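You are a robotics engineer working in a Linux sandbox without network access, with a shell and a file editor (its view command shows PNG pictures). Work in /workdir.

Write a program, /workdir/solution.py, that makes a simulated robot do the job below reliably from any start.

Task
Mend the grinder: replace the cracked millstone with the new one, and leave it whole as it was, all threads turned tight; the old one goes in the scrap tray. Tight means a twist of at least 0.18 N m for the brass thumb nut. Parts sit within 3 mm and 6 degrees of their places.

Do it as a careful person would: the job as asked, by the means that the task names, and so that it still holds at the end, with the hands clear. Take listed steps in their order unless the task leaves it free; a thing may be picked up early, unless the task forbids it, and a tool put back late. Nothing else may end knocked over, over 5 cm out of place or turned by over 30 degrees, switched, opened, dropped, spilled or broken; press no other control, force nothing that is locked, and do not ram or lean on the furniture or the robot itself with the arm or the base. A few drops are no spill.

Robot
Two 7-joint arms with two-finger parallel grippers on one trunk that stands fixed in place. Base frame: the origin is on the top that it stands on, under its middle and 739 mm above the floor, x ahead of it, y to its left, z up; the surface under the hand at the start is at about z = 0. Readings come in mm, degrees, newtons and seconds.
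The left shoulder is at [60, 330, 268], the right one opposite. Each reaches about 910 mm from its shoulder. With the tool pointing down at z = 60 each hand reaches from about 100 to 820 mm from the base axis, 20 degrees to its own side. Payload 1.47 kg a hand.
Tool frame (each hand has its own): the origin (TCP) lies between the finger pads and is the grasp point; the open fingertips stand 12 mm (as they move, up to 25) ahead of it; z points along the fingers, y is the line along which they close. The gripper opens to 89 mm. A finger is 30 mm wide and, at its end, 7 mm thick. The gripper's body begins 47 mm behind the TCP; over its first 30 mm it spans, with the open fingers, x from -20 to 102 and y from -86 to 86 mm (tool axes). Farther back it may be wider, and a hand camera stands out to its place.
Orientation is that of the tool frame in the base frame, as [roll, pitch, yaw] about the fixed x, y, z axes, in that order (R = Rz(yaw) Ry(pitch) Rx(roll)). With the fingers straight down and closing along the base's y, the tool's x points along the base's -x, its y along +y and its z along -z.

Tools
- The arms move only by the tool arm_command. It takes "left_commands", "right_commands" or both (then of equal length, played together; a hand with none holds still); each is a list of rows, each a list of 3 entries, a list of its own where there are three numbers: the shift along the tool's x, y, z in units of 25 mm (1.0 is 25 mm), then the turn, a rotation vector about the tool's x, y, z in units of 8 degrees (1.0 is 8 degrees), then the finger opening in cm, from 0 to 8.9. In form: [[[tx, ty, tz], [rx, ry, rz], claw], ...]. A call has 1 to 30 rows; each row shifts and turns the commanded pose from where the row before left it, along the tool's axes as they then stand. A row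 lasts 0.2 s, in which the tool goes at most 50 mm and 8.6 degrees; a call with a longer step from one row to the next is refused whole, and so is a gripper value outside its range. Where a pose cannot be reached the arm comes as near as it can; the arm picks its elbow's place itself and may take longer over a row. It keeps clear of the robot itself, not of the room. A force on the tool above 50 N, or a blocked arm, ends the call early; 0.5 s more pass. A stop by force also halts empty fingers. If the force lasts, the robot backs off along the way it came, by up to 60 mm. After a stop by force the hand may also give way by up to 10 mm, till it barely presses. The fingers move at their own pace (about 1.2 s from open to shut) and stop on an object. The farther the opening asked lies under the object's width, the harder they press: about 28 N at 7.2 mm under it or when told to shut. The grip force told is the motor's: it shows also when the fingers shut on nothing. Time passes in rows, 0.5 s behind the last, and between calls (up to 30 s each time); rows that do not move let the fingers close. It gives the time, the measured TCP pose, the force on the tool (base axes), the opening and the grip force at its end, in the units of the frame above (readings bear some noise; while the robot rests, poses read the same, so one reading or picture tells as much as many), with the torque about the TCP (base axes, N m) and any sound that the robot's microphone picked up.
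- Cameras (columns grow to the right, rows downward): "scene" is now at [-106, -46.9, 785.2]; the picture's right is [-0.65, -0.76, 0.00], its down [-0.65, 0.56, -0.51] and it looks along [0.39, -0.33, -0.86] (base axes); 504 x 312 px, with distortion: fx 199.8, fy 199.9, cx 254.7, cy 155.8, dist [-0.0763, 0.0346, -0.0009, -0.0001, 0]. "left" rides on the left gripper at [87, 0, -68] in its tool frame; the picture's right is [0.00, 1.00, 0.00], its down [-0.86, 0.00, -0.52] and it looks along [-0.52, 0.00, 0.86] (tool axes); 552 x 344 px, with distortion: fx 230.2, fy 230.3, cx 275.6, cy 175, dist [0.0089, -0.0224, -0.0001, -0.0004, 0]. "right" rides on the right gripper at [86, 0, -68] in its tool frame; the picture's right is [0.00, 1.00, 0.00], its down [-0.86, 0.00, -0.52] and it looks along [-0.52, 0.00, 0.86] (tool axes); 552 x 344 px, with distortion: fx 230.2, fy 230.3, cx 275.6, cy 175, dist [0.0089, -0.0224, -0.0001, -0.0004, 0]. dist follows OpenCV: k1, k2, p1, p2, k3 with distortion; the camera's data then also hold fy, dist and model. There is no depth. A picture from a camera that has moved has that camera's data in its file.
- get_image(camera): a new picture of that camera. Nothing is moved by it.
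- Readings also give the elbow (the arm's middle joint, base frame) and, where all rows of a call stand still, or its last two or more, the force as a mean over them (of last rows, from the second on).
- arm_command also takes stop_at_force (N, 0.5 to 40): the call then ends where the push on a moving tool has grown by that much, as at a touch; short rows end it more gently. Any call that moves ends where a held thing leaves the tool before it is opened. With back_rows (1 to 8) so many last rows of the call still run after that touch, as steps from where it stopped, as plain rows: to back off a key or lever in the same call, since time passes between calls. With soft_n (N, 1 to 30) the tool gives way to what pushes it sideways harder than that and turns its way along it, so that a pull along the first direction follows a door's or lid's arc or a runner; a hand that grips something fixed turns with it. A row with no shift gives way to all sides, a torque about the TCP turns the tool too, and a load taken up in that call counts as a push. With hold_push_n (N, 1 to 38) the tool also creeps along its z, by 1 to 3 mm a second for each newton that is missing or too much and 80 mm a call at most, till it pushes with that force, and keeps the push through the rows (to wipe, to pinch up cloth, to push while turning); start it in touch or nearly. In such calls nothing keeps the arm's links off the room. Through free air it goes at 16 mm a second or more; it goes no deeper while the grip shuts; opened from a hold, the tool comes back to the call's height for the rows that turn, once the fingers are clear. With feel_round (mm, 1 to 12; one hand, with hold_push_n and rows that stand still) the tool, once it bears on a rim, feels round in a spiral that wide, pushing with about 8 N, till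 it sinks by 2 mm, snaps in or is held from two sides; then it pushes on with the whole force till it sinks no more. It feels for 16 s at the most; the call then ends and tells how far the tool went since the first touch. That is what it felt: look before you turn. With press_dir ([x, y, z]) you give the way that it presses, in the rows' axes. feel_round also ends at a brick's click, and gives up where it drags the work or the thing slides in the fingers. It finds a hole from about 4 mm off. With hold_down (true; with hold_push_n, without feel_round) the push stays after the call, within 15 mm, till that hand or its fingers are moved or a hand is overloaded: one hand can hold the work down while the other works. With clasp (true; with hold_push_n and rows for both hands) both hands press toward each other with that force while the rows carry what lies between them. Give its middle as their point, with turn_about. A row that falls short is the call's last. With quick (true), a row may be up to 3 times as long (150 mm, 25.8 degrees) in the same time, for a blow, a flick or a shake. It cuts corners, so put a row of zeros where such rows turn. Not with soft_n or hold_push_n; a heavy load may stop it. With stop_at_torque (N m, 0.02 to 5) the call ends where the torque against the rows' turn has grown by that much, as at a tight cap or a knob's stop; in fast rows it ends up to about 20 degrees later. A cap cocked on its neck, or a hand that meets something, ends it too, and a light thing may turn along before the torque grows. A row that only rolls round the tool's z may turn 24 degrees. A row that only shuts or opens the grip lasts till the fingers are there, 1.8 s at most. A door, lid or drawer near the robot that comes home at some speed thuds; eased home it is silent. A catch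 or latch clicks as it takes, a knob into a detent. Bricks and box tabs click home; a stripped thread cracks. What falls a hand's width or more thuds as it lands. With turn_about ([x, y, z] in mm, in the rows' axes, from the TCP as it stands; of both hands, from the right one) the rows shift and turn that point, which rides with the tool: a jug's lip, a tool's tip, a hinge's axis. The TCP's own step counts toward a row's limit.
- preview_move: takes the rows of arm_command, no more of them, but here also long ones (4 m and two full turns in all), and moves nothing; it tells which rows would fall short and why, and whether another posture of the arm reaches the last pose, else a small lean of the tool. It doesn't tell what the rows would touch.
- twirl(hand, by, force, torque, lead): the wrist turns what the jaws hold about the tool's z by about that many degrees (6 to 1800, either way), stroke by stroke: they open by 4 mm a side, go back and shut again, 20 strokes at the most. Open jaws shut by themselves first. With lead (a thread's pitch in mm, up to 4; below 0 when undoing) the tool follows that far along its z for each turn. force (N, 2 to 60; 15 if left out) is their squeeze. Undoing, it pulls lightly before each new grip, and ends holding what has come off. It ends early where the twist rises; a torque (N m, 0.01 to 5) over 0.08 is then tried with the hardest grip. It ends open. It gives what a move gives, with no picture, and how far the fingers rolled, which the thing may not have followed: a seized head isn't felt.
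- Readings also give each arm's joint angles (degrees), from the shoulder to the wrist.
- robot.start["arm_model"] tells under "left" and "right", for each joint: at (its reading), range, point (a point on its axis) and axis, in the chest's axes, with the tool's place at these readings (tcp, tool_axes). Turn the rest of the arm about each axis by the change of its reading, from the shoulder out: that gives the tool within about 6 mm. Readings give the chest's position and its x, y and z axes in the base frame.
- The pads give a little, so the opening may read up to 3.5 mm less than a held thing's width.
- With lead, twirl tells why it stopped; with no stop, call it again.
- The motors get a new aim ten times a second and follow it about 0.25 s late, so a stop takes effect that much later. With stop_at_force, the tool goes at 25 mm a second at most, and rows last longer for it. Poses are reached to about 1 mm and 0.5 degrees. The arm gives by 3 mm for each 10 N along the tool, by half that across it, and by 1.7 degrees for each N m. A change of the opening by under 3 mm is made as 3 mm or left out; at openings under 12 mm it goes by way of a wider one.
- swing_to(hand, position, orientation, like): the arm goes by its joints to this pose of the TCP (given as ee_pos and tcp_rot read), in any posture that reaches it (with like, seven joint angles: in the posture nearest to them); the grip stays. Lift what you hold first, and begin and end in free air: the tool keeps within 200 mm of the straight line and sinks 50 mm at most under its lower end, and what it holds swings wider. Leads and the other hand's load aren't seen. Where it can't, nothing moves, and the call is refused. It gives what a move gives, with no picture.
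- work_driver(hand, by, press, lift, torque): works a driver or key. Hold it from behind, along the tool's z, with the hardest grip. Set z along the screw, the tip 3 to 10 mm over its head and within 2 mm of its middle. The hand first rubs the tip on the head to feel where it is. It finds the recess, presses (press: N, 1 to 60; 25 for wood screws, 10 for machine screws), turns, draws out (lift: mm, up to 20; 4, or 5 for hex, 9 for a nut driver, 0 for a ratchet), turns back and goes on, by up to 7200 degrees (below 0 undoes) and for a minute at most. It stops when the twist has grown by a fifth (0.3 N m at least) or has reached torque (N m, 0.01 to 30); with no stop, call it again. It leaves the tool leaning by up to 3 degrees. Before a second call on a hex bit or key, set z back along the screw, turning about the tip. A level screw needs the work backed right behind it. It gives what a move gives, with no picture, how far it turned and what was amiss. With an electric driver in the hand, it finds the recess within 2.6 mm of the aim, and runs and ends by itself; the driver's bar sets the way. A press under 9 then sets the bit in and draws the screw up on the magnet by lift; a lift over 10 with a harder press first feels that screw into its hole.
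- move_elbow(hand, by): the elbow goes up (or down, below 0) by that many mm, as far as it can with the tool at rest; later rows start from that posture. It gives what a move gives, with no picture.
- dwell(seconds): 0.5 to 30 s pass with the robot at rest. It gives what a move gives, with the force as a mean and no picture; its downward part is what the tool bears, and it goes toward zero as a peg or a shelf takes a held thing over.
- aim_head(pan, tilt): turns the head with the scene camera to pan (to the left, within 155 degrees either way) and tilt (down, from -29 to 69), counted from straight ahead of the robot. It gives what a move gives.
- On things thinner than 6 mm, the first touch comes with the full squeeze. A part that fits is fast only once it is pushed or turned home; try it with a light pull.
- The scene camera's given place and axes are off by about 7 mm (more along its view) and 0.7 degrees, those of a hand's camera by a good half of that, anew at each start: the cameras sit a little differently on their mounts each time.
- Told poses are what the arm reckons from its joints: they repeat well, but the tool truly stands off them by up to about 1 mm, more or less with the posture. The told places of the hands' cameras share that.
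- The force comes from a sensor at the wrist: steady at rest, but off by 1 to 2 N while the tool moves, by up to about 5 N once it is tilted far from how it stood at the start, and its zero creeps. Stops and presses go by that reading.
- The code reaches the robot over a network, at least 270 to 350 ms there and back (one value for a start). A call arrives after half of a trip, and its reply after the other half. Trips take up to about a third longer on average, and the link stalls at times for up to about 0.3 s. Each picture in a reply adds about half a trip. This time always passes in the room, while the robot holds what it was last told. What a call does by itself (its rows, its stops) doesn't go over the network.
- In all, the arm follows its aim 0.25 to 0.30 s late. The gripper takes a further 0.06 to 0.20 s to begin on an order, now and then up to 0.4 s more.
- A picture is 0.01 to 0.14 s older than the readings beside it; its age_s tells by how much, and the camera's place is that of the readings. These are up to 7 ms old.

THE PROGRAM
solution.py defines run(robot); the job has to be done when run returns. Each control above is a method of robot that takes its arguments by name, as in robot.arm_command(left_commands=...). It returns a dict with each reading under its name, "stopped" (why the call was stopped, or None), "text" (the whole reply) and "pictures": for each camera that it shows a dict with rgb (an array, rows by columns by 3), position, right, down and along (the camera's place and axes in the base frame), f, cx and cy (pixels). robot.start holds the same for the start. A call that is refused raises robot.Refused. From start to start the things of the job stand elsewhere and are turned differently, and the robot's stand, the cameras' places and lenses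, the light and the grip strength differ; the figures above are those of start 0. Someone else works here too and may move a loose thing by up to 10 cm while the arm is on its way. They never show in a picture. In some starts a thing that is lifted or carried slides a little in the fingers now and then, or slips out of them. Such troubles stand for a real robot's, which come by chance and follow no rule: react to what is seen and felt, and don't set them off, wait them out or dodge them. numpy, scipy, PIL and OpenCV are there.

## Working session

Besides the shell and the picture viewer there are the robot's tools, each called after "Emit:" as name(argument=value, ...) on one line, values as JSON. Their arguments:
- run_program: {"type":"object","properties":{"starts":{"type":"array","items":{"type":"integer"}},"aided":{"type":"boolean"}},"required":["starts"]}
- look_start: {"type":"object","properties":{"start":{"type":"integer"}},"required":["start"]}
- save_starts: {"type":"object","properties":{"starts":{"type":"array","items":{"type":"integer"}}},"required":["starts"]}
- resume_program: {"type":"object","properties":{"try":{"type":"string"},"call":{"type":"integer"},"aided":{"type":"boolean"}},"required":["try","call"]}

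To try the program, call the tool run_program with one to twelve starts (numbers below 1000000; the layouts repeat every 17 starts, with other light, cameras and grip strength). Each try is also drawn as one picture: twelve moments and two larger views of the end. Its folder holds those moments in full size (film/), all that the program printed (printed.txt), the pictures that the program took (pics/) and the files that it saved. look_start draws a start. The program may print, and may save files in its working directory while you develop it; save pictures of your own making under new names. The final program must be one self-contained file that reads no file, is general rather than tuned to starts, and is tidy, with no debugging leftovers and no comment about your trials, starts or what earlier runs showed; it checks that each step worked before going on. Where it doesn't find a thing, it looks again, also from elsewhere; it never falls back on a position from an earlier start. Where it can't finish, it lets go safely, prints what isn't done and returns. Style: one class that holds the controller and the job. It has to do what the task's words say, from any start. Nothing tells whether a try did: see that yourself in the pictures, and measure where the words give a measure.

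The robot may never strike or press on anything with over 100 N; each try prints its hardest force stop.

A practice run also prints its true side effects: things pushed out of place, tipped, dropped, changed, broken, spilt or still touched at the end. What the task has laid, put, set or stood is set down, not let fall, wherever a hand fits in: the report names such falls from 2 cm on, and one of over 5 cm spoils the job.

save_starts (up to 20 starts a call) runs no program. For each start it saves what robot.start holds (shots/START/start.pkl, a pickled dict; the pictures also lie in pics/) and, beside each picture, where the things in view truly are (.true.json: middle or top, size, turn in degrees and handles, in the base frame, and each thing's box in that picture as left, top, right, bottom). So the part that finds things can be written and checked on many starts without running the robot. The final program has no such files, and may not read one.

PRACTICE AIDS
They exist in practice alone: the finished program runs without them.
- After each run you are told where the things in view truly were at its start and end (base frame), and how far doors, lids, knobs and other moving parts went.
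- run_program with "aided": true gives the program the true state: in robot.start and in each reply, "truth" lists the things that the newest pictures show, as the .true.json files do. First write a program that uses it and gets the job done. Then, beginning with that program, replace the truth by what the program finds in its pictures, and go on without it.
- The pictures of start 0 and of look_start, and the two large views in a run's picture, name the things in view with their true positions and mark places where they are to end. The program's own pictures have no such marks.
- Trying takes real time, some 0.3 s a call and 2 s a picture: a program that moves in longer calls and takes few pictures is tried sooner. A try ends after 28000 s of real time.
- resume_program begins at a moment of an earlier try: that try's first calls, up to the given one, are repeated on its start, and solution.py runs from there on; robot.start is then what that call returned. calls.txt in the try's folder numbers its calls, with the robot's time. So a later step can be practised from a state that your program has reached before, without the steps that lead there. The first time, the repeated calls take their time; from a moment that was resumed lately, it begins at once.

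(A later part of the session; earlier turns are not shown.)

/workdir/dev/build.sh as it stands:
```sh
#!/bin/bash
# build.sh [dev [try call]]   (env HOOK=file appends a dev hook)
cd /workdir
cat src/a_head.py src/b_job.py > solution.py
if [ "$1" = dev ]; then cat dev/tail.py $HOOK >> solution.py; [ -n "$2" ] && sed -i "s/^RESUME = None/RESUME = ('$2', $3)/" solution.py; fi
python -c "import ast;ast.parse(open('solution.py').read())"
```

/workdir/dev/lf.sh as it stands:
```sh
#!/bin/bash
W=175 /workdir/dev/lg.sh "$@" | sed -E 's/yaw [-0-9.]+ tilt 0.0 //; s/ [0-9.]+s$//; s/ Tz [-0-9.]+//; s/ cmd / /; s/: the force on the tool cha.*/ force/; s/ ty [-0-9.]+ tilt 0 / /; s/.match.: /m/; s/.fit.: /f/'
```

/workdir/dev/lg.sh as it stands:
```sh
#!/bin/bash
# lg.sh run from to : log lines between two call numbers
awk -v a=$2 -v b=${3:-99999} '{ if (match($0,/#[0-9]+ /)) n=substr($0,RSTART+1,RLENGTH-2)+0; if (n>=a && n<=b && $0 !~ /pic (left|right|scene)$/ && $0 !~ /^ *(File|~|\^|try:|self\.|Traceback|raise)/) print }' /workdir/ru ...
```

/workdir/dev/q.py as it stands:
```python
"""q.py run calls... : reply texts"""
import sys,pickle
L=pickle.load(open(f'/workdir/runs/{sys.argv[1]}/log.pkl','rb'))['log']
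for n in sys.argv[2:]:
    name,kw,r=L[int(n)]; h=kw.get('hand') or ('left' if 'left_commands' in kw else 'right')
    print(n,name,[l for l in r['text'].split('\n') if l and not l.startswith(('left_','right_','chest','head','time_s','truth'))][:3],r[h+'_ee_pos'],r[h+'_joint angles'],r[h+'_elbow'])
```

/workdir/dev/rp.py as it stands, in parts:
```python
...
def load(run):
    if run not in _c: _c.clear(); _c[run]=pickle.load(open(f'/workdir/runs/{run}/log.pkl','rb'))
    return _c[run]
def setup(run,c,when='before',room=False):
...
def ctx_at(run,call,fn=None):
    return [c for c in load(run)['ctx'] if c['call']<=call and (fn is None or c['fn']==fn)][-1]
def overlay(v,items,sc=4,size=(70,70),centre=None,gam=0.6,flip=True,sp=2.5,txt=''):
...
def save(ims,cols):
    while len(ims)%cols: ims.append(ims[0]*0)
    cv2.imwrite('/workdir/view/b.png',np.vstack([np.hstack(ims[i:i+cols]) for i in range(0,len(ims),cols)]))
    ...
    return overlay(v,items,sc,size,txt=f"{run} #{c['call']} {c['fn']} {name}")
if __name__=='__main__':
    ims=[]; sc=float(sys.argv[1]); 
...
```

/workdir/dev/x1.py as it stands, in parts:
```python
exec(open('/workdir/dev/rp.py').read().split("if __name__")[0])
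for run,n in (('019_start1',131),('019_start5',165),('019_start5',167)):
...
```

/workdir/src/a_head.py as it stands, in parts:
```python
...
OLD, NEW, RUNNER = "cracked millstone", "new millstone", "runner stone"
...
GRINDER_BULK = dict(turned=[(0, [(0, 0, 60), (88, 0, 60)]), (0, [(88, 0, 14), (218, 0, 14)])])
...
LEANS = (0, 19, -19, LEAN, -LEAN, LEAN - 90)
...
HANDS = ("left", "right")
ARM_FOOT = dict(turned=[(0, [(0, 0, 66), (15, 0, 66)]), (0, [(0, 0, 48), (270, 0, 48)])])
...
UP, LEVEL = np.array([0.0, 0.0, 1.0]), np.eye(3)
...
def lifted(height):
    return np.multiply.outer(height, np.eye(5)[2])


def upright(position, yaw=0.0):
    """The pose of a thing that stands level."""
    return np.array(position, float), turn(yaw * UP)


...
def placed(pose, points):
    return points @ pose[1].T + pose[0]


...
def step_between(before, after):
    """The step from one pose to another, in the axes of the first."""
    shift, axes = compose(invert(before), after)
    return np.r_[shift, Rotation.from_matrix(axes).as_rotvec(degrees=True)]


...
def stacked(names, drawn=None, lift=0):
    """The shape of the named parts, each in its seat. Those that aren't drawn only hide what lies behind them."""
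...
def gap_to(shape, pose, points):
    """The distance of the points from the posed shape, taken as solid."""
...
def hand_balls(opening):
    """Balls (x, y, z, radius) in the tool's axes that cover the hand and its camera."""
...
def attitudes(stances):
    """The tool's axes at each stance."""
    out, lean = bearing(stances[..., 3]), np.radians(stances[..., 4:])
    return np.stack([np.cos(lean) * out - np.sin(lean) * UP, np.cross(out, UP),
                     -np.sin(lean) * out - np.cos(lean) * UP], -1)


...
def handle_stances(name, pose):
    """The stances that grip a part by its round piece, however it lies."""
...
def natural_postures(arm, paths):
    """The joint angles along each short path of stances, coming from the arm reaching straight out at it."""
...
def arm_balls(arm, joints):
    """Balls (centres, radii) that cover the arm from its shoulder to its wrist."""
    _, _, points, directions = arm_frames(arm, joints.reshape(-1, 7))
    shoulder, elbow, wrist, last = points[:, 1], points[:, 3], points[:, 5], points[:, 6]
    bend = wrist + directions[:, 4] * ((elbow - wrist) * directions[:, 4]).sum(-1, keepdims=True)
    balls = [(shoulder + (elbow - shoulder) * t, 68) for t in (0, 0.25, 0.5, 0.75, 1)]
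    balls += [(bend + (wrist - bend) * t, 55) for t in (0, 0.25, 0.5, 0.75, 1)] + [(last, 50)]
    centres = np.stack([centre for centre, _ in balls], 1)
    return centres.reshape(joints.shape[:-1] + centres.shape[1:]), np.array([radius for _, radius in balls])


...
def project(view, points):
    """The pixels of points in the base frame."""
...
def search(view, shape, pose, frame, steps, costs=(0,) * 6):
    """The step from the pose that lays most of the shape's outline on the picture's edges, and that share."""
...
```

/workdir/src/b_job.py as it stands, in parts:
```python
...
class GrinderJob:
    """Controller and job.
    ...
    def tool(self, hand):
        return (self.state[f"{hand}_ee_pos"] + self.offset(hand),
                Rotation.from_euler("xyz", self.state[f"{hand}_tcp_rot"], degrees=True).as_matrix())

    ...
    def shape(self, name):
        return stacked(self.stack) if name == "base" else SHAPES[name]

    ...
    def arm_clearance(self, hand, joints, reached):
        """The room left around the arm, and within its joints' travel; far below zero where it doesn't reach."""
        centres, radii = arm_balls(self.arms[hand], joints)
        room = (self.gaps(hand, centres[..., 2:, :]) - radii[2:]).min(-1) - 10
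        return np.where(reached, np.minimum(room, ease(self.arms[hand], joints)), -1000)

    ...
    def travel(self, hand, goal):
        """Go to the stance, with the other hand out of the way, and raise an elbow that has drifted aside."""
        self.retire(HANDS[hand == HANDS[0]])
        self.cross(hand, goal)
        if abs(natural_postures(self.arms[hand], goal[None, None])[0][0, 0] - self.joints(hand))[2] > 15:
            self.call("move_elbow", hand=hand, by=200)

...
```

View /workdir/runs/019_start5/film.png

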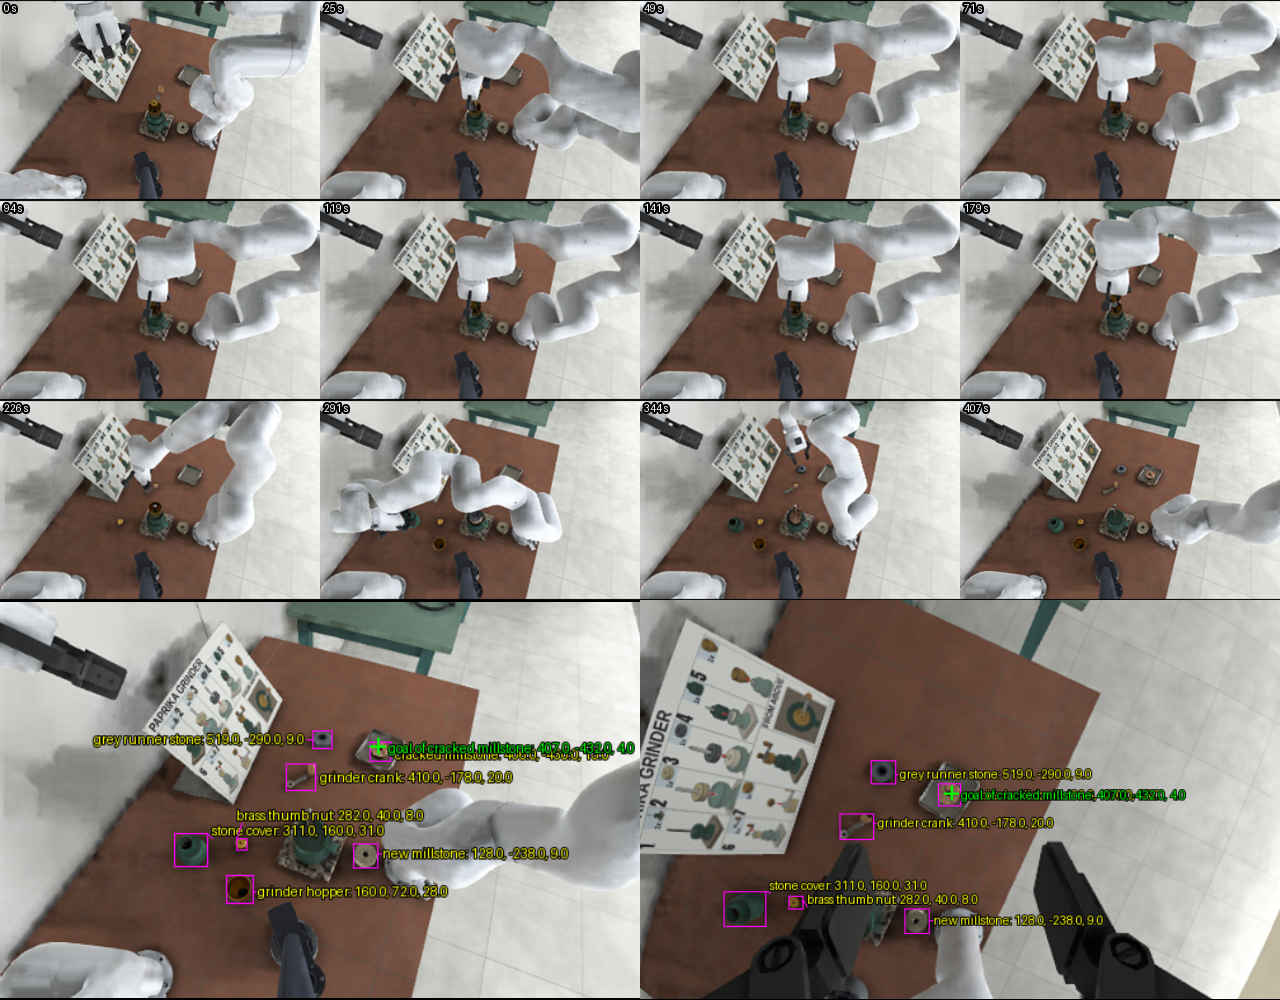

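```bash
cd /workdir && export OMP_NUM_THREADS=1 OPENBLAS_NUM_THREADS=1 && cat > dev/x2.py <<'EOF'
exec(open('/workdir/dev/rp.py').read().split("if __name__")[0])
run='019_start5'; j,v,r=setup(run,ctx_at(run,164),'after',room=True)
j.places[NEW]=upright([128,-238,0]); print({k:v[0] for k,v in j.places.items()})
import a_head
EOF
cat > dev/x2.py <<'EOF'
exec(open('/workdir/dev/rp.py').read().split("if __name__")[0])
run='019_start5'; j,v,r=setup(run,ctx_at(run,164),'after',room=True)
j.places[NEW]=upright([128,-238,0]); LEANS=tuple(range(-55,50,5))
S=handle_stances(NEW,j.places[NEW]); 
for h in HANDS:
    arm=j.arms[h]; P=S[:,None]+lifted((70,0)); b=hand_balls(78)
    C=b[:,:3]@np.swapaxes(attitudes(P),-1,-2)+P[...,None,:3]
    col=(gap_to(ARM_FOOT,upright(j.arms['right'].foot),C)-b[:,3]).min((1,2))
    sh=(np.linalg.norm(C-j.arms['right'].points[1],axis=-1)-68-b[:,3]).min((1,2))
    gr=(np.minimum(gap_to(j.shape('base'),j.places['base'],C),gap_to(GRINDER_BULK,j.places['base'],C))-b[:,3]).min((1,2))
    gr0=(gap_to(j.shape('base'),j.places['base'],C)-b[:,3]).min((1,2))
    q,ok=natural_postures(arm,P); ac=j.arm_clearance(h,q,ok).min(1)
    m=np.minimum.reduce([col-20,gr0,ac,sh-(50 if h=='left' else 7)])
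    for k in (-m).argsort()[:12]: print(h,S[k],'col',round(col[k]),'shoulder',round(sh[k]),'grinder',round(gr[k]),round(gr0[k]),'arm',round(ac[k]),q[k,1])
EOF
python dev/x2.py
```

```text
left [ 128.  -238.    28.6   90.    25. ] col 12 shoulder 45 grinder -20 -8 arm 4 [ 84.2  28.9   2.3 125.1  29.5   1.2 146.5]
left [ 128.  -238.    28.9   90.    30. ] col 12 shoulder 56 grinder -23 -8 arm 2 [ 75.   30.5  15.2 125.3  48.8  -7.6 126. ]
left [ 132.4 -238.    28.6    0.    45. ] col 10 shoulder 81 grinder -16 3 arm 17 [68.8 48.6 -1.2 85.1 44.2 73.1 44.1]
left [ 128.  -235.9   28.9   90.    40. ] col 15 shoulder 79 grinder -25 -10 arm -1 [ 96.1  30.9  -9.4 115.2 139.5   7.7  41.8]
left [ 127.4 -235.9   28.9  105.    40. ] col 9 shoulder 70 grinder -17 -3 arm -9 [  72.5   30.6    7.4  115.4 -137.7    7.9  -41.5]
left [ 130.1 -238.    28.9    0.    40. ] col 8 shoulder 69 grinder -13 5 arm 7 [70.6 45.9 -1.1 88.2 41.4 68.4 46.2]
left [ 128.  -238.    28.6   15.    25. ] col 11 shoulder 45 grinder -14 6 arm -12 [ 75.6  36.    0.1 103.   35.6  46.5  64.6]
left [ 136.8 -238.    27.4  180.   -55. ] col 13 shoulder 38 grinder -20 1 arm 12 [  78.    57.3  -20.6   76.8   62.6   91.3 -143.3]
left [ 126.9 -233.8   28.6  105.    45. ] col 11 shoulder 82 grinder -21 -13 arm 3 [  72.7   29.5    9.3  118.5 -150.    14.7  -28.3]
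left [ 128. -238.   29.    0.   35.] col 7 shoulder 57 grinder -10 7 arm 1 [72.5 43.4 -1.  91.1 38.2 63.8 48.7]
left [ 128.  -238.    28.9  105.    30. ] col 6 shoulder 49 grinder -8 9 arm -4 [  92.4   30.5  -16.3  124.8  -51.2   -7.  -122. ]
left [ 136.5 -235.7   27.4  195.   -55. ] col 21 shoulder 45 grinder -31 -14 arm -14 [  81.6   49.2  -22.8   93.3   72.7   80.8 -142.7]
right [ 130.1 -237.4   28.9   15.    40. ] col 14 shoulder 78 grinder -17 -3 arm 5 [ 43.2  -6.9 -10.8 167.8  11.9  58.    8. ]
right [ 130.1 -237.4   28.9  195.   -40. ] col 14 shoulder 17 grinder -17 -2 arm -3 [ 103.8  -29.2  -83.5  167.3  -20.9   60.3 -145.3]
right [ 128. -238.   29.   15.   35.] col 12 shoulder 66 grinder -13 5 arm 13 [ 43.7 -13.6 -10.3 172.2  10.4  55.   10.8]
right [ 128.  -235.9   28.9  270.   -40. ] col 15 shoulder 18 grinder -15 -8 arm -2 [  1.8 -28.3  83.2 167.1  20.3  60.3 146.6]
right [ 128.  -238.    28.9   90.    30. ] col 12 shoulder 56 grinder -23 -8 arm 8 [ 62.9 -20.    8.7 175.9  -8.5  52.6 -12.8]
right [ 128.  -238.    28.9   15.    30. ] col 11 shoulder 55 grinder -14 9 arm 8 [ 43.5 -20.3  -9.1 176.2   8.9  52.5  13.5]
right [ 128. -238.   29.   90.   35.] col 13 shoulder 67 grinder -25 -9 arm 3 [ 62.8 -13.4   9.8 171.9 -10.   55.1 -10.2]
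right [ 132.4 -238.    28.6    0.    45. ] col 10 shoulder 81 grinder -16 3 arm 17 [ 38.4  -2.7 -15.7 166.2  17.7  60.2   8. ]
right [ 128.  -238.    28.9  225.   -30. ] col 10 shoulder 12 grinder -13 -4 arm -10 [ 100.8  -30.5  -63.6  172.3  -29.7   59.5 -153. ]
right [ 128. -238.   29.  270.  -35.] col 10 shoulder 10 grinder -8 1 arm 3 [ 11.7 -32.3  74.5 171.1  25.4  58.9 142.6]
right [ 128.  -235.9   28.9   90.    40. ] col 15 shoulder 79 grinder -25 -10 arm -1 [ 63.2  -6.7  10.3 167.6 -11.4  58.2  -7.5]
right [ 128. -238.   29.  195.  -35.] col 10 shoulder 10 grinder -12 5 arm 10 [  94.1  -33.   -74.9  171.3  -25.8   58.9 -141.4]
```

```bash
cd /workdir && dev/lf.sh 019_start5 158 166 | tail -12 && cat > dev/h1.py <<'EOF'
def HOOK(job, P):
    def pick(name):
        res = []
        for hand in ('right', 'left'):
            job.claw[hand] = 72
            job.travel(hand, np.array([215, -270, 260, 15 if hand == 'right' else -20, 30.]))
            for claw in (7.2,):
              for yaw in (-30, -15, 0, 15, 30, 45, 75, 90, 105, 120):
                for lean in (10, 20, 30, 38, 50):
                    st = np.array([128, -238, 29, yaw, lean], float)
                    poses = [job.tool(hand)] + [(s[:3], attitudes(s)) for s in (st + [40, 0, 150, 0, 0], st + lifted(70), st)]
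                    rows = [[(d[:3] / 25).tolist(), (d[3:] / 8).tolist(), claw] for d in (step_between(a, b) for a, b in zip(poses, poses[1:]))]
                    r = P.r.preview_move(**{hand + '_commands': rows})
                    res.append((hand, st, {k: v for k, v in r.items() if k != 'pictures'}))
        pickle.dump(res, open('probe.pkl', 'wb'))
        raise KeyboardInterrupt
    job.pick = pick
    f = job.run
    def run():
        try: f()
        except KeyboardInterrupt: pass
    job.run = run
EOF
HOOK=dev/h1.py dev/build.sh dev 019_start5 162; sed -n 163,166p runs/019_start5/calls.txt | cut -c1-150; head -3 runs/019_start5/calls.txt | cut -c1-150
```

```text
 = locate cracked millstone at [405.1 -428.8 4. ] ERR [-1.3 0.8 0. ] {'s': 0.92, 'f': 0.65}
> pick new millstone 
 > choose_grip new millstone 
 = grip left [130.1 -237.6 28.9 330. 38. ] -1 -8
 #164 391s r n=15 [343.1 -429. 600.1] [-19.8 -30.8 0.2] F [0.7 0.1 -0.1] op 72.1 
 #165 397s l n=20 [152.6 -241.2 127.4] [-31.8 32.7 -0.2] F [-0.9 0.4 -0.8] op 78.0 
 !! pick LookupError("the left hand didn't get where it should: the arm fell short") 
> back_off 
 #166 398s l n=1 [152.8 -241.2 127.8] [-31.8 32.7 -0.1] F [-0.7 0.5 -0.9] op 78.0 
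> pick new millstone 
 > choose_grip new millstone 
 = grip left [129. -237. 27.9 0. 19. ] -3 -10
163 386.9 s get_image
164 391.0 s arm_command
165 396.7 s arm_command
166 397.7 s arm_command
1 5.1 s arm_command
2 11.6 s arm_command
3 11.9 s get_image
```

```bash
cd /workdir && HOOK=dev/h1.py dev/build.sh dev 019_start5 163
```

```text
(no output)
```

Emit:
resume_program(try="019_start5", call=163, aided=true)

```text
start 5: the program crashed; ended at 987 s after 1273 calls; force stops 0; side effects: none; picture: runs/020_start5/film.png
truly, at the start (base frame, mm): new millstone middle [128.0, -238.0, 9.0], turned -30.0 degrees; grey runner stone middle [201.0, -124.0, 112.0], turned -45.0 degrees; stone cover middle [201.0, -124.0, 116.0], turned -45.0 degrees; grinder hopper middle [201.0, -124.0, 163.0], turned -45.0 degrees; grinder crank middle [228.0, -150.0, 219.0], turned -45.0 degrees; brass thumb nut middle [201.0, -124.0, 219.0], turned -45.0 degrees; scrap top [407.0, -432.0, 4.0], turned -53.0 degrees; scrap tray middle [407.0, -432.0, 11.0], turned -53.0 degrees; grinder base middle [201.0, -124.0, 109.0], turned -45.0 degrees
truly, at the end (base frame, mm): new millstone middle [128.0, -238.0, 9.0], turned -30.0 degrees; grey runner stone middle [519.0, -290.0, 9.0], turned -97.0 degrees; stone cover middle [311.0, 160.0, 31.0], turned 7.0 degrees; grinder hopper middle [160.0, 72.0, 28.0], turned -26.0 degrees; grinder crank middle [410.0, -178.0, 20.0], turned -76.0 degrees; brass thumb nut middle [282.0, 40.0, 8.0], turned -7.0 degrees; cracked millstone middle [406.0, -430.0, 13.0], turned -122.0 degrees; scrap top [407.0, -432.0, 4.0], turned -53.0 degrees
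Stopped, as the left hand didn't get where it should: there is no free way. Not done: the new millstone isn't on the grinder; the runner stone isn't on the grinder; the cover isn't on the grinder; the hopper isn't on the grinder; the crank isn't on the grinder; the nut isn't on the grinder.
Traceback (most recent call last):
  File "solution.py", line 1646, in run
    pickle.dump(dict(log=P.log, ctx=P.ctx), open('log.pkl', 'wb'))
    ~~~~~~~~~~~^^^^^^^^^^^^^^^^^^^^^^^^^^^^^^^^^^^^^^^^^^^^^^^^^^^
AttributeError: Can't get local object 'HOOK.<locals>.pick'
```

```bash
cd /workdir && cat > dev/h1.py <<'EOF'
def HOOK(job, P):
    def pick(job, name):
        res = []
        for hand, hover in (('right', [300, -270, 300, 15, 30.]), ('left', [330, -200, 330, -30, 10.])):
            job.claw[hand] = 72
            job.travel(hand, np.array(hover))
            for yaw in (-30, -15, 0, 15, 30, 45, 75, 90, 105, 120):
                for lean in (10, 20, 30, 38, 50):
                    st = np.array([128, -238, 29, yaw, lean], float)
                    poses = [job.tool(hand)] + [(s[:3], attitudes(s)) for s in (st + [100, 0, 200, 0, 0], st + [30, 0, 70, 0, 0], st)]
                    rows = [[(d[:3] / 25).tolist(), (d[3:] / 8).tolist(), 7.2] for d in (step_between(a, b) for a, b in zip(poses, poses[1:]))]
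                    r = P.r.preview_move(**{hand + '_commands': rows})
                    res.append((hand, st, {k: v for k, v in r.items() if k != 'pictures'}))
            pickle.dump(res, open('probe.pkl', 'wb'))
        raise ZeroDivisionError
    GrinderJob.pick = pick
EOF
HOOK=dev/h1.py dev/build.sh dev 019_start5 163
```

```text
(no output)
```

Emit:
resume_program(try="019_start5", call=163, aided=true)

```text
start 5: the program ran to its end; ended at 445 s after 104 calls; force stops 0; side effects: none; picture: runs/021_start5/film.png
truly, at the start (base frame, mm): new millstone middle [128.0, -238.0, 9.0], turned -30.0 degrees; grey runner stone middle [201.0, -124.0, 112.0], turned -45.0 degrees; stone cover middle [201.0, -124.0, 116.0], turned -45.0 degrees; grinder hopper middle [201.0, -124.0, 163.0], turned -45.0 degrees; grinder crank middle [228.0, -150.0, 219.0], turned -45.0 degrees; brass thumb nut middle [201.0, -124.0, 219.0], turned -45.0 degrees; scrap top [407.0, -432.0, 4.0], turned -53.0 degrees; scrap tray middle [407.0, -432.0, 11.0], turned -53.0 degrees; grinder base middle [201.0, -124.0, 109.0], turned -45.0 degrees
truly, at the end (base frame, mm): new millstone middle [128.0, -238.0, 9.0], turned -30.0 degrees; grey runner stone middle [519.0, -290.0, 9.0], turned -97.0 degrees; stone cover middle [311.0, 160.0, 31.0], turned 7.0 degrees; grinder hopper middle [160.0, 72.0, 28.0], turned -26.0 degrees; grinder crank middle [410.0, -178.0, 20.0], turned -76.0 degrees; brass thumb nut middle [282.0, 40.0, 8.0], turned -7.0 degrees; cracked millstone middle [406.0, -430.0, 13.0], turned -122.0 degrees; scrap top [407.0, -432.0, 4.0], turned -53.0 degrees; grinder base middle [201.0, -124.0, 109.0], turned -45.0 degrees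; scrap tray middle [407.0, -432.0, 11.0], turned -53.0 degrees; grinder leaflet middle [631.0, -31.0, 133.0], turned -39.0 degrees
, line 1515, in run
    self.work()
    ~~~~~~~~~^^
  File "solution.py", line 1496, in work
    self.advance()
    ~~~~~~~~~~~~^^
  File "solution.py", line 1484, in advance
    self.pick(due)
    ~~~~~~~~~^^^^^
  File "solution.py", line 1666, in pick
    raise ZeroDivisionError
ZeroDivisionError

calls 168 time 429.0 cpu 16 tight False
```

```bash
cd /workdir && python - <<'EOF'
import pickle,re
R=pickle.load(open('runs/021_start5/probe.pkl','rb'))
print(R[0][2]); print(R[13][2])
for h,st,r in R:
    pass
EOF
```

```text
{'stopped': None, 'text': "right hand would fall short: row 2, 3 (row 2: the arm would meet the robot's body; short by 15.0 mm and 0.0 degrees; no clear posture reaches the last pose from here)", 'right hand would fall short': "row 2, 3 (row 2: the arm would meet the robot's body; short by 15.0 mm and 0.0 degrees; no clear posture reaches the last pose from here)", 'truth': [{'name': 'new millstone', 'centre': [128.0, -238.0, 9.0], 'size': [58.0, 58.0, 18.0], 'yaw': -30.0, 'tilt': 0, 'foot_top_z': [0.0, 18.0]}, {'name': 'grey runner stone', 'centre': [519.0, -290.0, 9.0], 'size': [58.0, 58.0, 18.0], 'yaw': -97.0, 'tilt': 0, 'foot_top_z': [0.0, 18.0]}, {'name': 'stone cover', 'centre': [311.0, 160.0, 31.0], 'size': [71.0, 71.0, 62.0], 'yaw': 7.0, 'tilt': 0, 'foot_top_z': [0.0, 62.0]}, {'name': 'grinder hopper', 'centre': [160.0, 72.0, 28.0], 'size': [58.0, 58.0, 56.0], 'yaw': -26.0, 'tilt': 0, 'foot_top_z': [0.0, 56.0]}, {'name': 'grinder crank', 'centre': [410.0, -178.0, 20.0], 'size': [94.0, 22.0, 40.0], 'yaw': -76.0, 'tilt': 0, 'foot_top_z': [0.0, 40.0]}, {'name': 'brass thumb nut', 'centre': [282.0, 40.0, 8.0], 'size':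 [28.0, 28.0, 16.0], 'yaw': -7.0, 'tilt': 0, 'foot_top_z': [0.0, 16.0]}, {'name': 'cracked millstone', 'centre': [406.0, -430.0, 13.0], 'size': [58.0, 58.0, 18.0], 'yaw': -122.0, 'tilt': 0, 'foot_top_z': [4.0, 22.0]}, {'name': 'scrap', 'top': [407.0, -432.0, 4.0], 'size': [124.0, 104.0], 'yaw': -53.0}, {'name': 'grinder base', 'centre': [201.0, -124.0, 109.0], 'size': [140.0, 140.0, 218.0], 'yaw': -45.0, 'tilt': 0, 'foot_top_z': [0.0, 218.0]}, {'name': 'scrap tray', 'centre': [407.0, -432.0, 11.0], 'size': [130.0, 110.0, 22.0], 'yaw': -53.0, 'tilt': 0, 'foot_top_z': [0.0, 22.0]}]}
{'stopped': None, 'text': "right hand would fall short: row 3 (row 3: the arm would meet the robot's body; short by 45.0 mm and 0.0 degrees; no clear posture reaches the last pose from here)", 'right hand would fall short': "row 3 (row 3: the arm would meet the robot's body; short by 45.0 mm and 0.0 degrees; no clear posture reaches the last pose from here)", 'truth': [{'name': 'new millstone', 'centre': [128.0, -238.0, 9.0], 'size': [58.0, 58.0, 18.0], 'yaw': -30.0, 'tilt': 0, 'foot_top_z': [0.0, 18.0]}, {'name': 'grey runner stone', 'centre': [519.0, -290.0, 9.0], 'size': [58.0, 58.0, 18.0], 'yaw': -97.0, 'tilt': 0, 'foot_top_z': [0.0, 18.0]}, {'name': 'stone cover', 'centre': [311.0, 160.0, 31.0], 'size': [71.0, 71.0, 62.0], 'yaw': 7.0, 'tilt': 0, 'foot_top_z': [0.0, 62.0]}, {'name': 'grinder hopper', 'centre': [160.0, 72.0, 28.0], 'size': [58.0, 58.0, 56.0], 'yaw': -26.0, 'tilt': 0, 'foot_top_z': [0.0, 56.0]}, {'name': 'grinder crank', 'centre': [410.0, -178.0, 20.0], 'size': [94.0, 22.0, 40.0], 'yaw': -76.0, 'tilt': 0, 'foot_top_z': [0.0, 40.0]}, {'name': 'brass thumb nut', 'centre': [282.0, 40.0, 8.0], 'size': [28.0, 28.0, 16.0], 'yaw': -7.0, 'tilt': 0, 'foot_top_z': [0.0, 16.0]}, {'name':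 'cracked millstone', 'centre': [406.0, -430.0, 13.0], 'size': [58.0, 58.0, 18.0], 'yaw': -122.0, 'tilt': 0, 'foot_top_z': [4.0, 22.0]}, {'name': 'scrap', 'top': [407.0, -432.0, 4.0], 'size': [124.0, 104.0], 'yaw': -53.0}, {'name': 'grinder base', 'centre': [201.0, -124.0, 109.0], 'size': [140.0, 140.0, 218.0], 'yaw': -45.0, 'tilt': 0, 'foot_top_z': [0.0, 218.0]}, {'name': 'scrap tray', 'centre': [407.0, -432.0, 11.0], 'size': [130.0, 110.0, 22.0], 'yaw': -53.0, 'tilt': 0, 'foot_top_z': [0.0, 22.0]}]}
```

```bash
cd /workdir && export OMP_NUM_THREADS=1 OPENBLAS_NUM_THREADS=1 && cat > dev/x3.py <<'EOF'
exec(open('/workdir/dev/rp.py').read().split("if __name__")[0])
R=pickle.load(open('/workdir/runs/021_start5/probe.pkl','rb'))
foot=upright([60,-330,0]); b=hand_balls(72); last=None
for h,st,r in R:
    t=r['text'].split('\n')[0]; m=re.search(r'row (\d): (.*?); short by ([\d.]+) mm and ([\d.]+)',t)
    g=gap_to(ARM_FOOT,foot,placed((st[:3],attitudes(st)),b[:,:3]))-b[:,3]
    if (h,st[3])!=last: print(); print(h[0],f'{st[3]:4.0f}',end=' '); last=(h,st[3])
    print(f"| L{st[4]:.0f} g{g.min():3.0f}/{g.argmin():2d}",(f"r{m[1]} {m[2][-9:]:9} {float(m[3]):3.0f}" if m else 'OK              '),end=' ')
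print([r['text'] for h,st,r in R if 'short' not in r['text']][:1])
EOF
python dev/x3.py | cut -c1-260
```

```text
r  -30 | L10 g -7/10 r2 ot's body  15 | L20 g -3/10 r3 ot's body  78 | L30 g  0/10 r3 ot's body  59 | L38 g  3/ 3 r3 ot's body  60 | L50 g  2/ 6 r3 ot's body  61 
r  -15 | L10 g  1/ 0 r3 shoulder)  52 | L20 g  2/ 0 r3 ot's body  51 | L30 g  4/ 0 r3 ot's body  52 | L38 g  3/ 3 r3 ot's body  52 | L50 g  4/ 3 r3 ot's body  54 
r    0 | L10 g  5/ 0 r3 shoulder)  40 | L20 g  5/ 0 r3 ot's body  38 | L30 g  5/ 0 r3 ot's body  43 | L38 g  7/ 0 r3 ot's body  45 | L50 g  7/ 3 r3 ot's body  45 
r   15 | L10 g 12/ 0 r3 shoulder)  30 | L20 g 11/ 0 r3 ot's body  24 | L30 g 11/ 0 r3 ot's body  24 | L38 g 11/ 0 r3 ot's body  25 | L50 g 13/ 0 r3 ot's body  27 
r   30 | L10 g 21/ 0 r3 shoulder)  24 | L20 g 20/ 0 OK               | L30 g 19/ 0 OK               | L38 g 19/ 0 OK               | L50 g 20/ 0 OK               
r   45 | L10 g 32/ 0 r3 shoulder)  20 | L20 g 30/ 0 OK               | L30 g 30/ 0 OK               | L38 g 29/ 0 OK               | L50 g 30/ 0 OK               
r   75 | L10 g 23/15 r3 shoulder)  25 | L20 g 21/15 OK               | L30 g 21/15 OK               | L38 g 21/15 OK               | L50 g 22/15 OK               
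r   90 | L10 g 13/15 r3 shoulder)  30 | L20 g 12/15 OK               | L30 g 12/15 OK               | L38 g 12/15 OK               | L50 g 14/15 OK               
r  105 | L10 g  6/15 r3 shoulder)  44 | L20 g  5/15 r3 ot's body  34 | L30 g  6/15 r3 ot's body  40 | L38 g  7/15 r3 ot's body  43 | L50 g  8/18 r3 ot's body  44 
r  120 | L10 g  2/15 r2 ot's body   9 | L20 g  2/15 r3 ot's body  53 | L30 g  4/15 r3 ot's body  54 | L38 g  4/18 r3 ot's body  55 | L50 g  4/18 r3 ot's body  55 
l  -30 | L10 g -7/10 r2 ot's body  15 | L20 g -3/10 r2 ot's body   6 | L30 g  0/10 r3 ot's body  64 | L38 g  3/ 3 r1 stretched  96 | L50 g  2/ 6 r1 stretched 126 
l  -15 | L10 g  1/ 0 r3 ot's body  55 | L20 g  2/ 0 r3 ot's body  55 | L30 g  4/ 0 r3 ot's body  56 | L38 g  3/ 3 r3 ot's body  56 | L50 g  4/ 3 r1 stretched 115 
l    0 | L10 g  5/ 0 r3 ot's body  37 | L20 g  5/ 0 r3 ot's body  42 | L30 g  5/ 0 r3 ot's body  46 | L38 g  7/ 0 r3 ot's body  48 | L50 g  7/ 3 r3 ot's body  49 
l   15 | L10 g 12/ 0 r3 ot's body   5 | L20 g 11/ 0 r3 ot's body  21 | L30 g 11/ 0 r3 ot's body  26 | L38 g 11/ 0 r3 ot's body  29 | L50 g 13/ 0 r3 ot's body  30 
l   30 | L10 g 21/ 0 OK               | L20 g 20/ 0 OK               | L30 g 19/ 0 OK               | L38 g 19/ 0 OK               | L50 g 20/ 0 OK               
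l   45 | L10 g 32/ 0 OK               | L20 g 30/ 0 OK               | L30 g 30/ 0 OK               | L38 g 29/ 0 OK               | L50 g 30/ 0 OK               
l   75 | L10 g 23/15 OK               | L20 g 21/15 OK               | L30 g 21/15 OK               | L38 g 21/15 OK               | L50 g 22/15 OK               
l   90 | L10 g 13/15 OK               | L20 g 12/15 OK               | L30 g 12/15 OK               | L38 g 12/15 OK               | L50 g 14/15 OK               
l  105 | L10 g  6/15 r3 other arm  10 | L20 g  5/15 r3 ot's body  34 | L30 g  6/15 r3 ot's body  42 | L38 g  7/15 r3 ot's body  45 | L50 g  8/18 r3 ot's body  46 
l  120 | L10 g  2/15 r2 ot's body  11 | L20 g  2/15 r3 ot's body  55 | L30 g  4/15 r3 ot's body  56 | L38 g  4/18 r3 ot's body  57 | L50 g  4/18 r3 ot's body  61 ['every row is in reach']
```

```bash
cd /workdir && export OMP_NUM_THREADS=1 OPENBLAS_NUM_THREADS=1 && cat > dev/x4.py <<'EOF'
exec(open('/workdir/dev/rp.py').read().split("if __name__")[0])
ims=[]
for run,n in (('019_start1',261),('019_start1',277),('019_start1',291)):
    c=ctx_at(run,n,'locate_base'); j,v,r=setup(run,c); p=c['result']
    ctr=project(v,p[0]+215*UP)
    ims.append(overlay(v,[(stacked(j.stack,['base']),p),v.load],8,(30,40),ctr,sp=1.5,txt=str(c['call'])))
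    ims.append(overlay(v,[(stacked(j.stack,['base']),p),v.load],2,(120,160),ctr,sp=3))
save(ims[0::2]+ims[1::2],3)
EOF
python dev/x4.py; grep -h -A14 "feel_in crank" runs/018*/log.txt | grep -c "STOP"; for r in runs/018*; do echo $r $(awk '/> feel_in crank/{f=1;next} /^ *[>=]/{f=0} f&&/STOP/{n++} END{print n}' $r/log.txt); done
```

```text
0
runs/018_start0
runs/018_start1
runs/018_start12
runs/018_start16
runs/018_start2
runs/018_start3
runs/018_start6
runs/018_start7
runs/018_start8
runs/018_start9Traceback (most recent call last):
  File "/workdir/dev/x4.py", line 6, in <module>
    ims.append(overlay(v,[(stacked(j.stack,['base']),p),v.load],8,(30,40),ctr,sp=1.5,txt=str(c['call'])))
               ~~~~~~~^^^^^^^^^^^^^^^^^^^^^^^^^^^^^^^^^^^^^^^^^^^^^^^^^^^^^^^^^^^^^^^^^^^^^^^^^^^^^^^^^^
  File "<string>", line 30, in overlay
TypeError: cannot unpack non-iterable NoneType object
```

View /workdir/view/b.png

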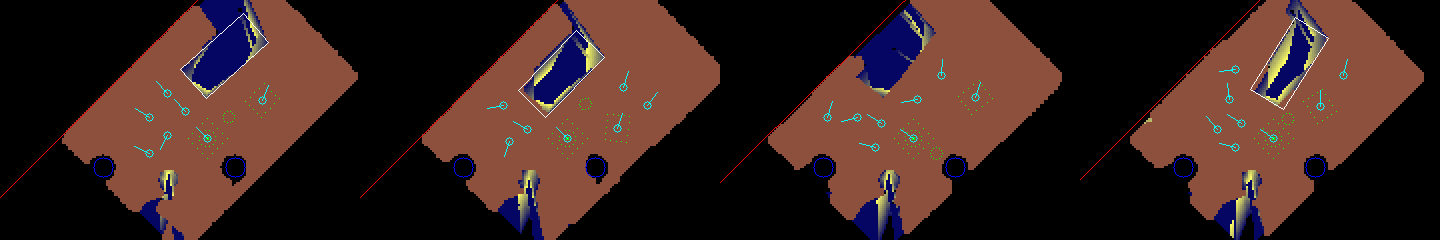

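```bash
cd /workdir && export OMP_NUM_THREADS=1 OPENBLAS_NUM_THREADS=1 && sed -i 's/,291)/,292)/' dev/x4.py && python dev/x4.py; dev/lf.sh 019_start1 290 400 | grep -v "n=1 " | grep -v "n=9 " | cut -c1-230; grep twirl -A1 runs/019_start1/log.txt | tail -2 | cut -c1-500
```

```text
 #290 748s r n=20 [204.6 118.2 288.7] [160.2 0.2 0.1] F [-0.3 0. -0.4] op 28.0 
 #291 750s move_elbow r by=200 [205.1 118.6 288.8] [160.1 0.2 0.1] F [0. 0.2 -0.4] op 28.0 
 right hand out of reach, approached as far as the arm can: row 1
 = locate_load nut at [204.2 119.3 261.9] ERR [0.9 0. -0.1] {'s': 0.78, 'f': 0.76} off [1.2 0.1 26.7] lean 0.2
 = locate_base base at [204.6 119.2 0.4] ERR [0.1 0.9 0.4] {'s': 0.79, 'f': 0.84}
 > feel_in nut
 #293 755s r n=19 saf=2 [205.4 119.5 243.2] [160.6 0.2 0.1] F [0. 0.6 0.2] op 27.6 STOP row 17  force
 #295 759s r n=10 saf=4 [203.5 120. 242.7] [-14.7 0.1 0.2] F [-2.5 0.7 0.3] op 27.6 STOP row 4 : force
 #297 764s r n=10 saf=12 [205.8 119. 287.9] [-14.4 -0.3 0.1] F [0. 0.2 -0.3] op 46.9 
 = locate_base base at [204.7 120.2 0.8] ERR [-0.4 0.1 0.8] {'s': 0.73, 'f': 0.82}
 = locate_top nut at [204.6 119.7 215.9] ERR [-0.3 -0.4 -0.1] {'s': 0.9, 'f': 0.89}
> screw_down 
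 > approach 
 #299 769s r n=15 [204.2 120.2 289.5] [72.2 -0.3 -0.2] F [-0.3 0.5 0.3] op 46.9 
 #300 770s move_elbow r by=200 [204.2 120.1 289.5] [72.1 -0.3 -0.2] F [-0.2 0.5 0.2] op 46.9 
 right hand out of reach, approached as far as the arm can: row 1
 = locate_base base at [202.7 119.5 0.2] ERR [-1.2 2.1 0.2] {'s': 0.75, 'f': 0.76}
 = locate_top nut at [203.9 119.5 215.3] ERR [-0.8 0.9 -0.7] {'s': 0.95, 'f': 0.95}
 #302 774s r n=11 saf=4.0 [204.7 119.5 242.2] [72.6 0.2 0.3] F [-0.4 0.2 0.2] op 46.9 
 #303 776s r n=5 [204.3 119.2 241.7] [157.3 0.1 -0. ] F [-0.2 0.6 0.4] op 38.8 
 #306 783s r n=10 stop_at_torque=0.08 [204.9 119.6 241.7] [-17.9 -0.2 -0. ] F [2.7 1.2 0. ] op 27.6 
 #311 794s r n=10 stop_at_torque=0.08 [204.6 119.9 241.5] [-17.6 0.2 0.1] F [1. 4.2 0. ] op 27.6 
 #316 805s r n=10 stop_at_torque=0.08 [205.2 119.4 240.7] [-17.6 -0. -0.2] F [4.5 4.5 0. ] op 27.6 
 #321 816s r n=10 stop_at_torque=0.08 [205.1 119.2 240.3] [-18.4 -0.2 -0.3] F [3.7 0.4 0. ] op 27.3 
 #326 827s r n=10 stop_at_torque=0.08 [204.8 119.4 240.3] [-18.2 -0.3 0.1] F [2.5 1.6 -0.5] op 27.3 
 #331 838s r n=10 stop_at_torque=0.08 [205.3 119.2 238.9] [-17.9 -0.3 -0.3] F [2.2 1.6 -0.5] op 27.3 
 #336 849s r n=10 stop_at_torque=0.08 [204.8 119.5 238.9] [-18.1 -0.1 -0.2] F [2.4 0.8 -0.3] op 27.3 
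 #341 860s r n=10 stop_at_torque=0.08 [204.9 119.4 238.8] [-18.2 -0.4 0.1] F [3.1 0.2 -0.2] op 27.3 
 #346 871s r n=10 stop_at_torque=0.08 [204.5 119.7 238. ] [-17.6 0.1 0.1] F [0. 1.1 -0.3] op 27.3 
 #351 884s r n=10 stop_at_torque=0.08 [204.2 119.6 237.1] [-17.7 -0.1 -0.1] F [0.3 1.1 -0.3] op 25.9 
 #356 896s r n=10 stop_at_torque=0.08 [204.8 119.3 237.9] [-18.2 -0.2 0.1] F [2.4 -0.1 0. ] op 25.9 
 #361 904s r n=10 stop_at_torque=0.08 [203.5 120.1 238.2] [143. -0.2 -0.1] F [-0.6 -0.1 0.2] op 25.9 STOP row 3 : the torque grew by the amount
 #363 907s r n=2 [203.6 120.1 238. ] [107.4 -0.2 -0.1] F [0.3 0.7 -0.4] op 41.3 
 #365 921s twirl r by=180 force=40 torque=0.26 lead=1.0 [204.7 119.6 237.9] [91.5 0.3 -0.2] F [-0.1 0.4 -0.3] op 40.2 STOP the twist at the wrist rose to the torque as
 fingers rolled: 9.0 | strokes: 2
 #367 926s r n=11 saf=12 [204.6 119.6 288.9] [91.5 0.3 -0.2] F [0. 0.8 -0.4] op 47.2 
 = locate_base base at [202.7 119.1 0.4] ERR [-0.9 2.4 0.4] {'s': 0.77, 'f': 0.73}
 = locate_top nut at [203.9 118.8 211.4] ERR [-1.1 1.1 0.4] {'s': 0.96, 'f': 0.85}
> leave 
 > back_off 
 #370 932s r n=13 [300.3 -151.1 600.1] [36.9 -31.3 0.2] F [0.2 0.8 -1.3] op 47.2 
  #365 921s twirl r by=180 force=40 torque=0.26 lead=1.0 [204.7 119.6 237.9] [91.5  0.3 -0.2] F [-0.1  0.4 -0.3] Tz 0.03 op 40.2 STOP the twist at the wrist rose to the torque asked for
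       fingers rolled: 9.0 | strokes: 2
```

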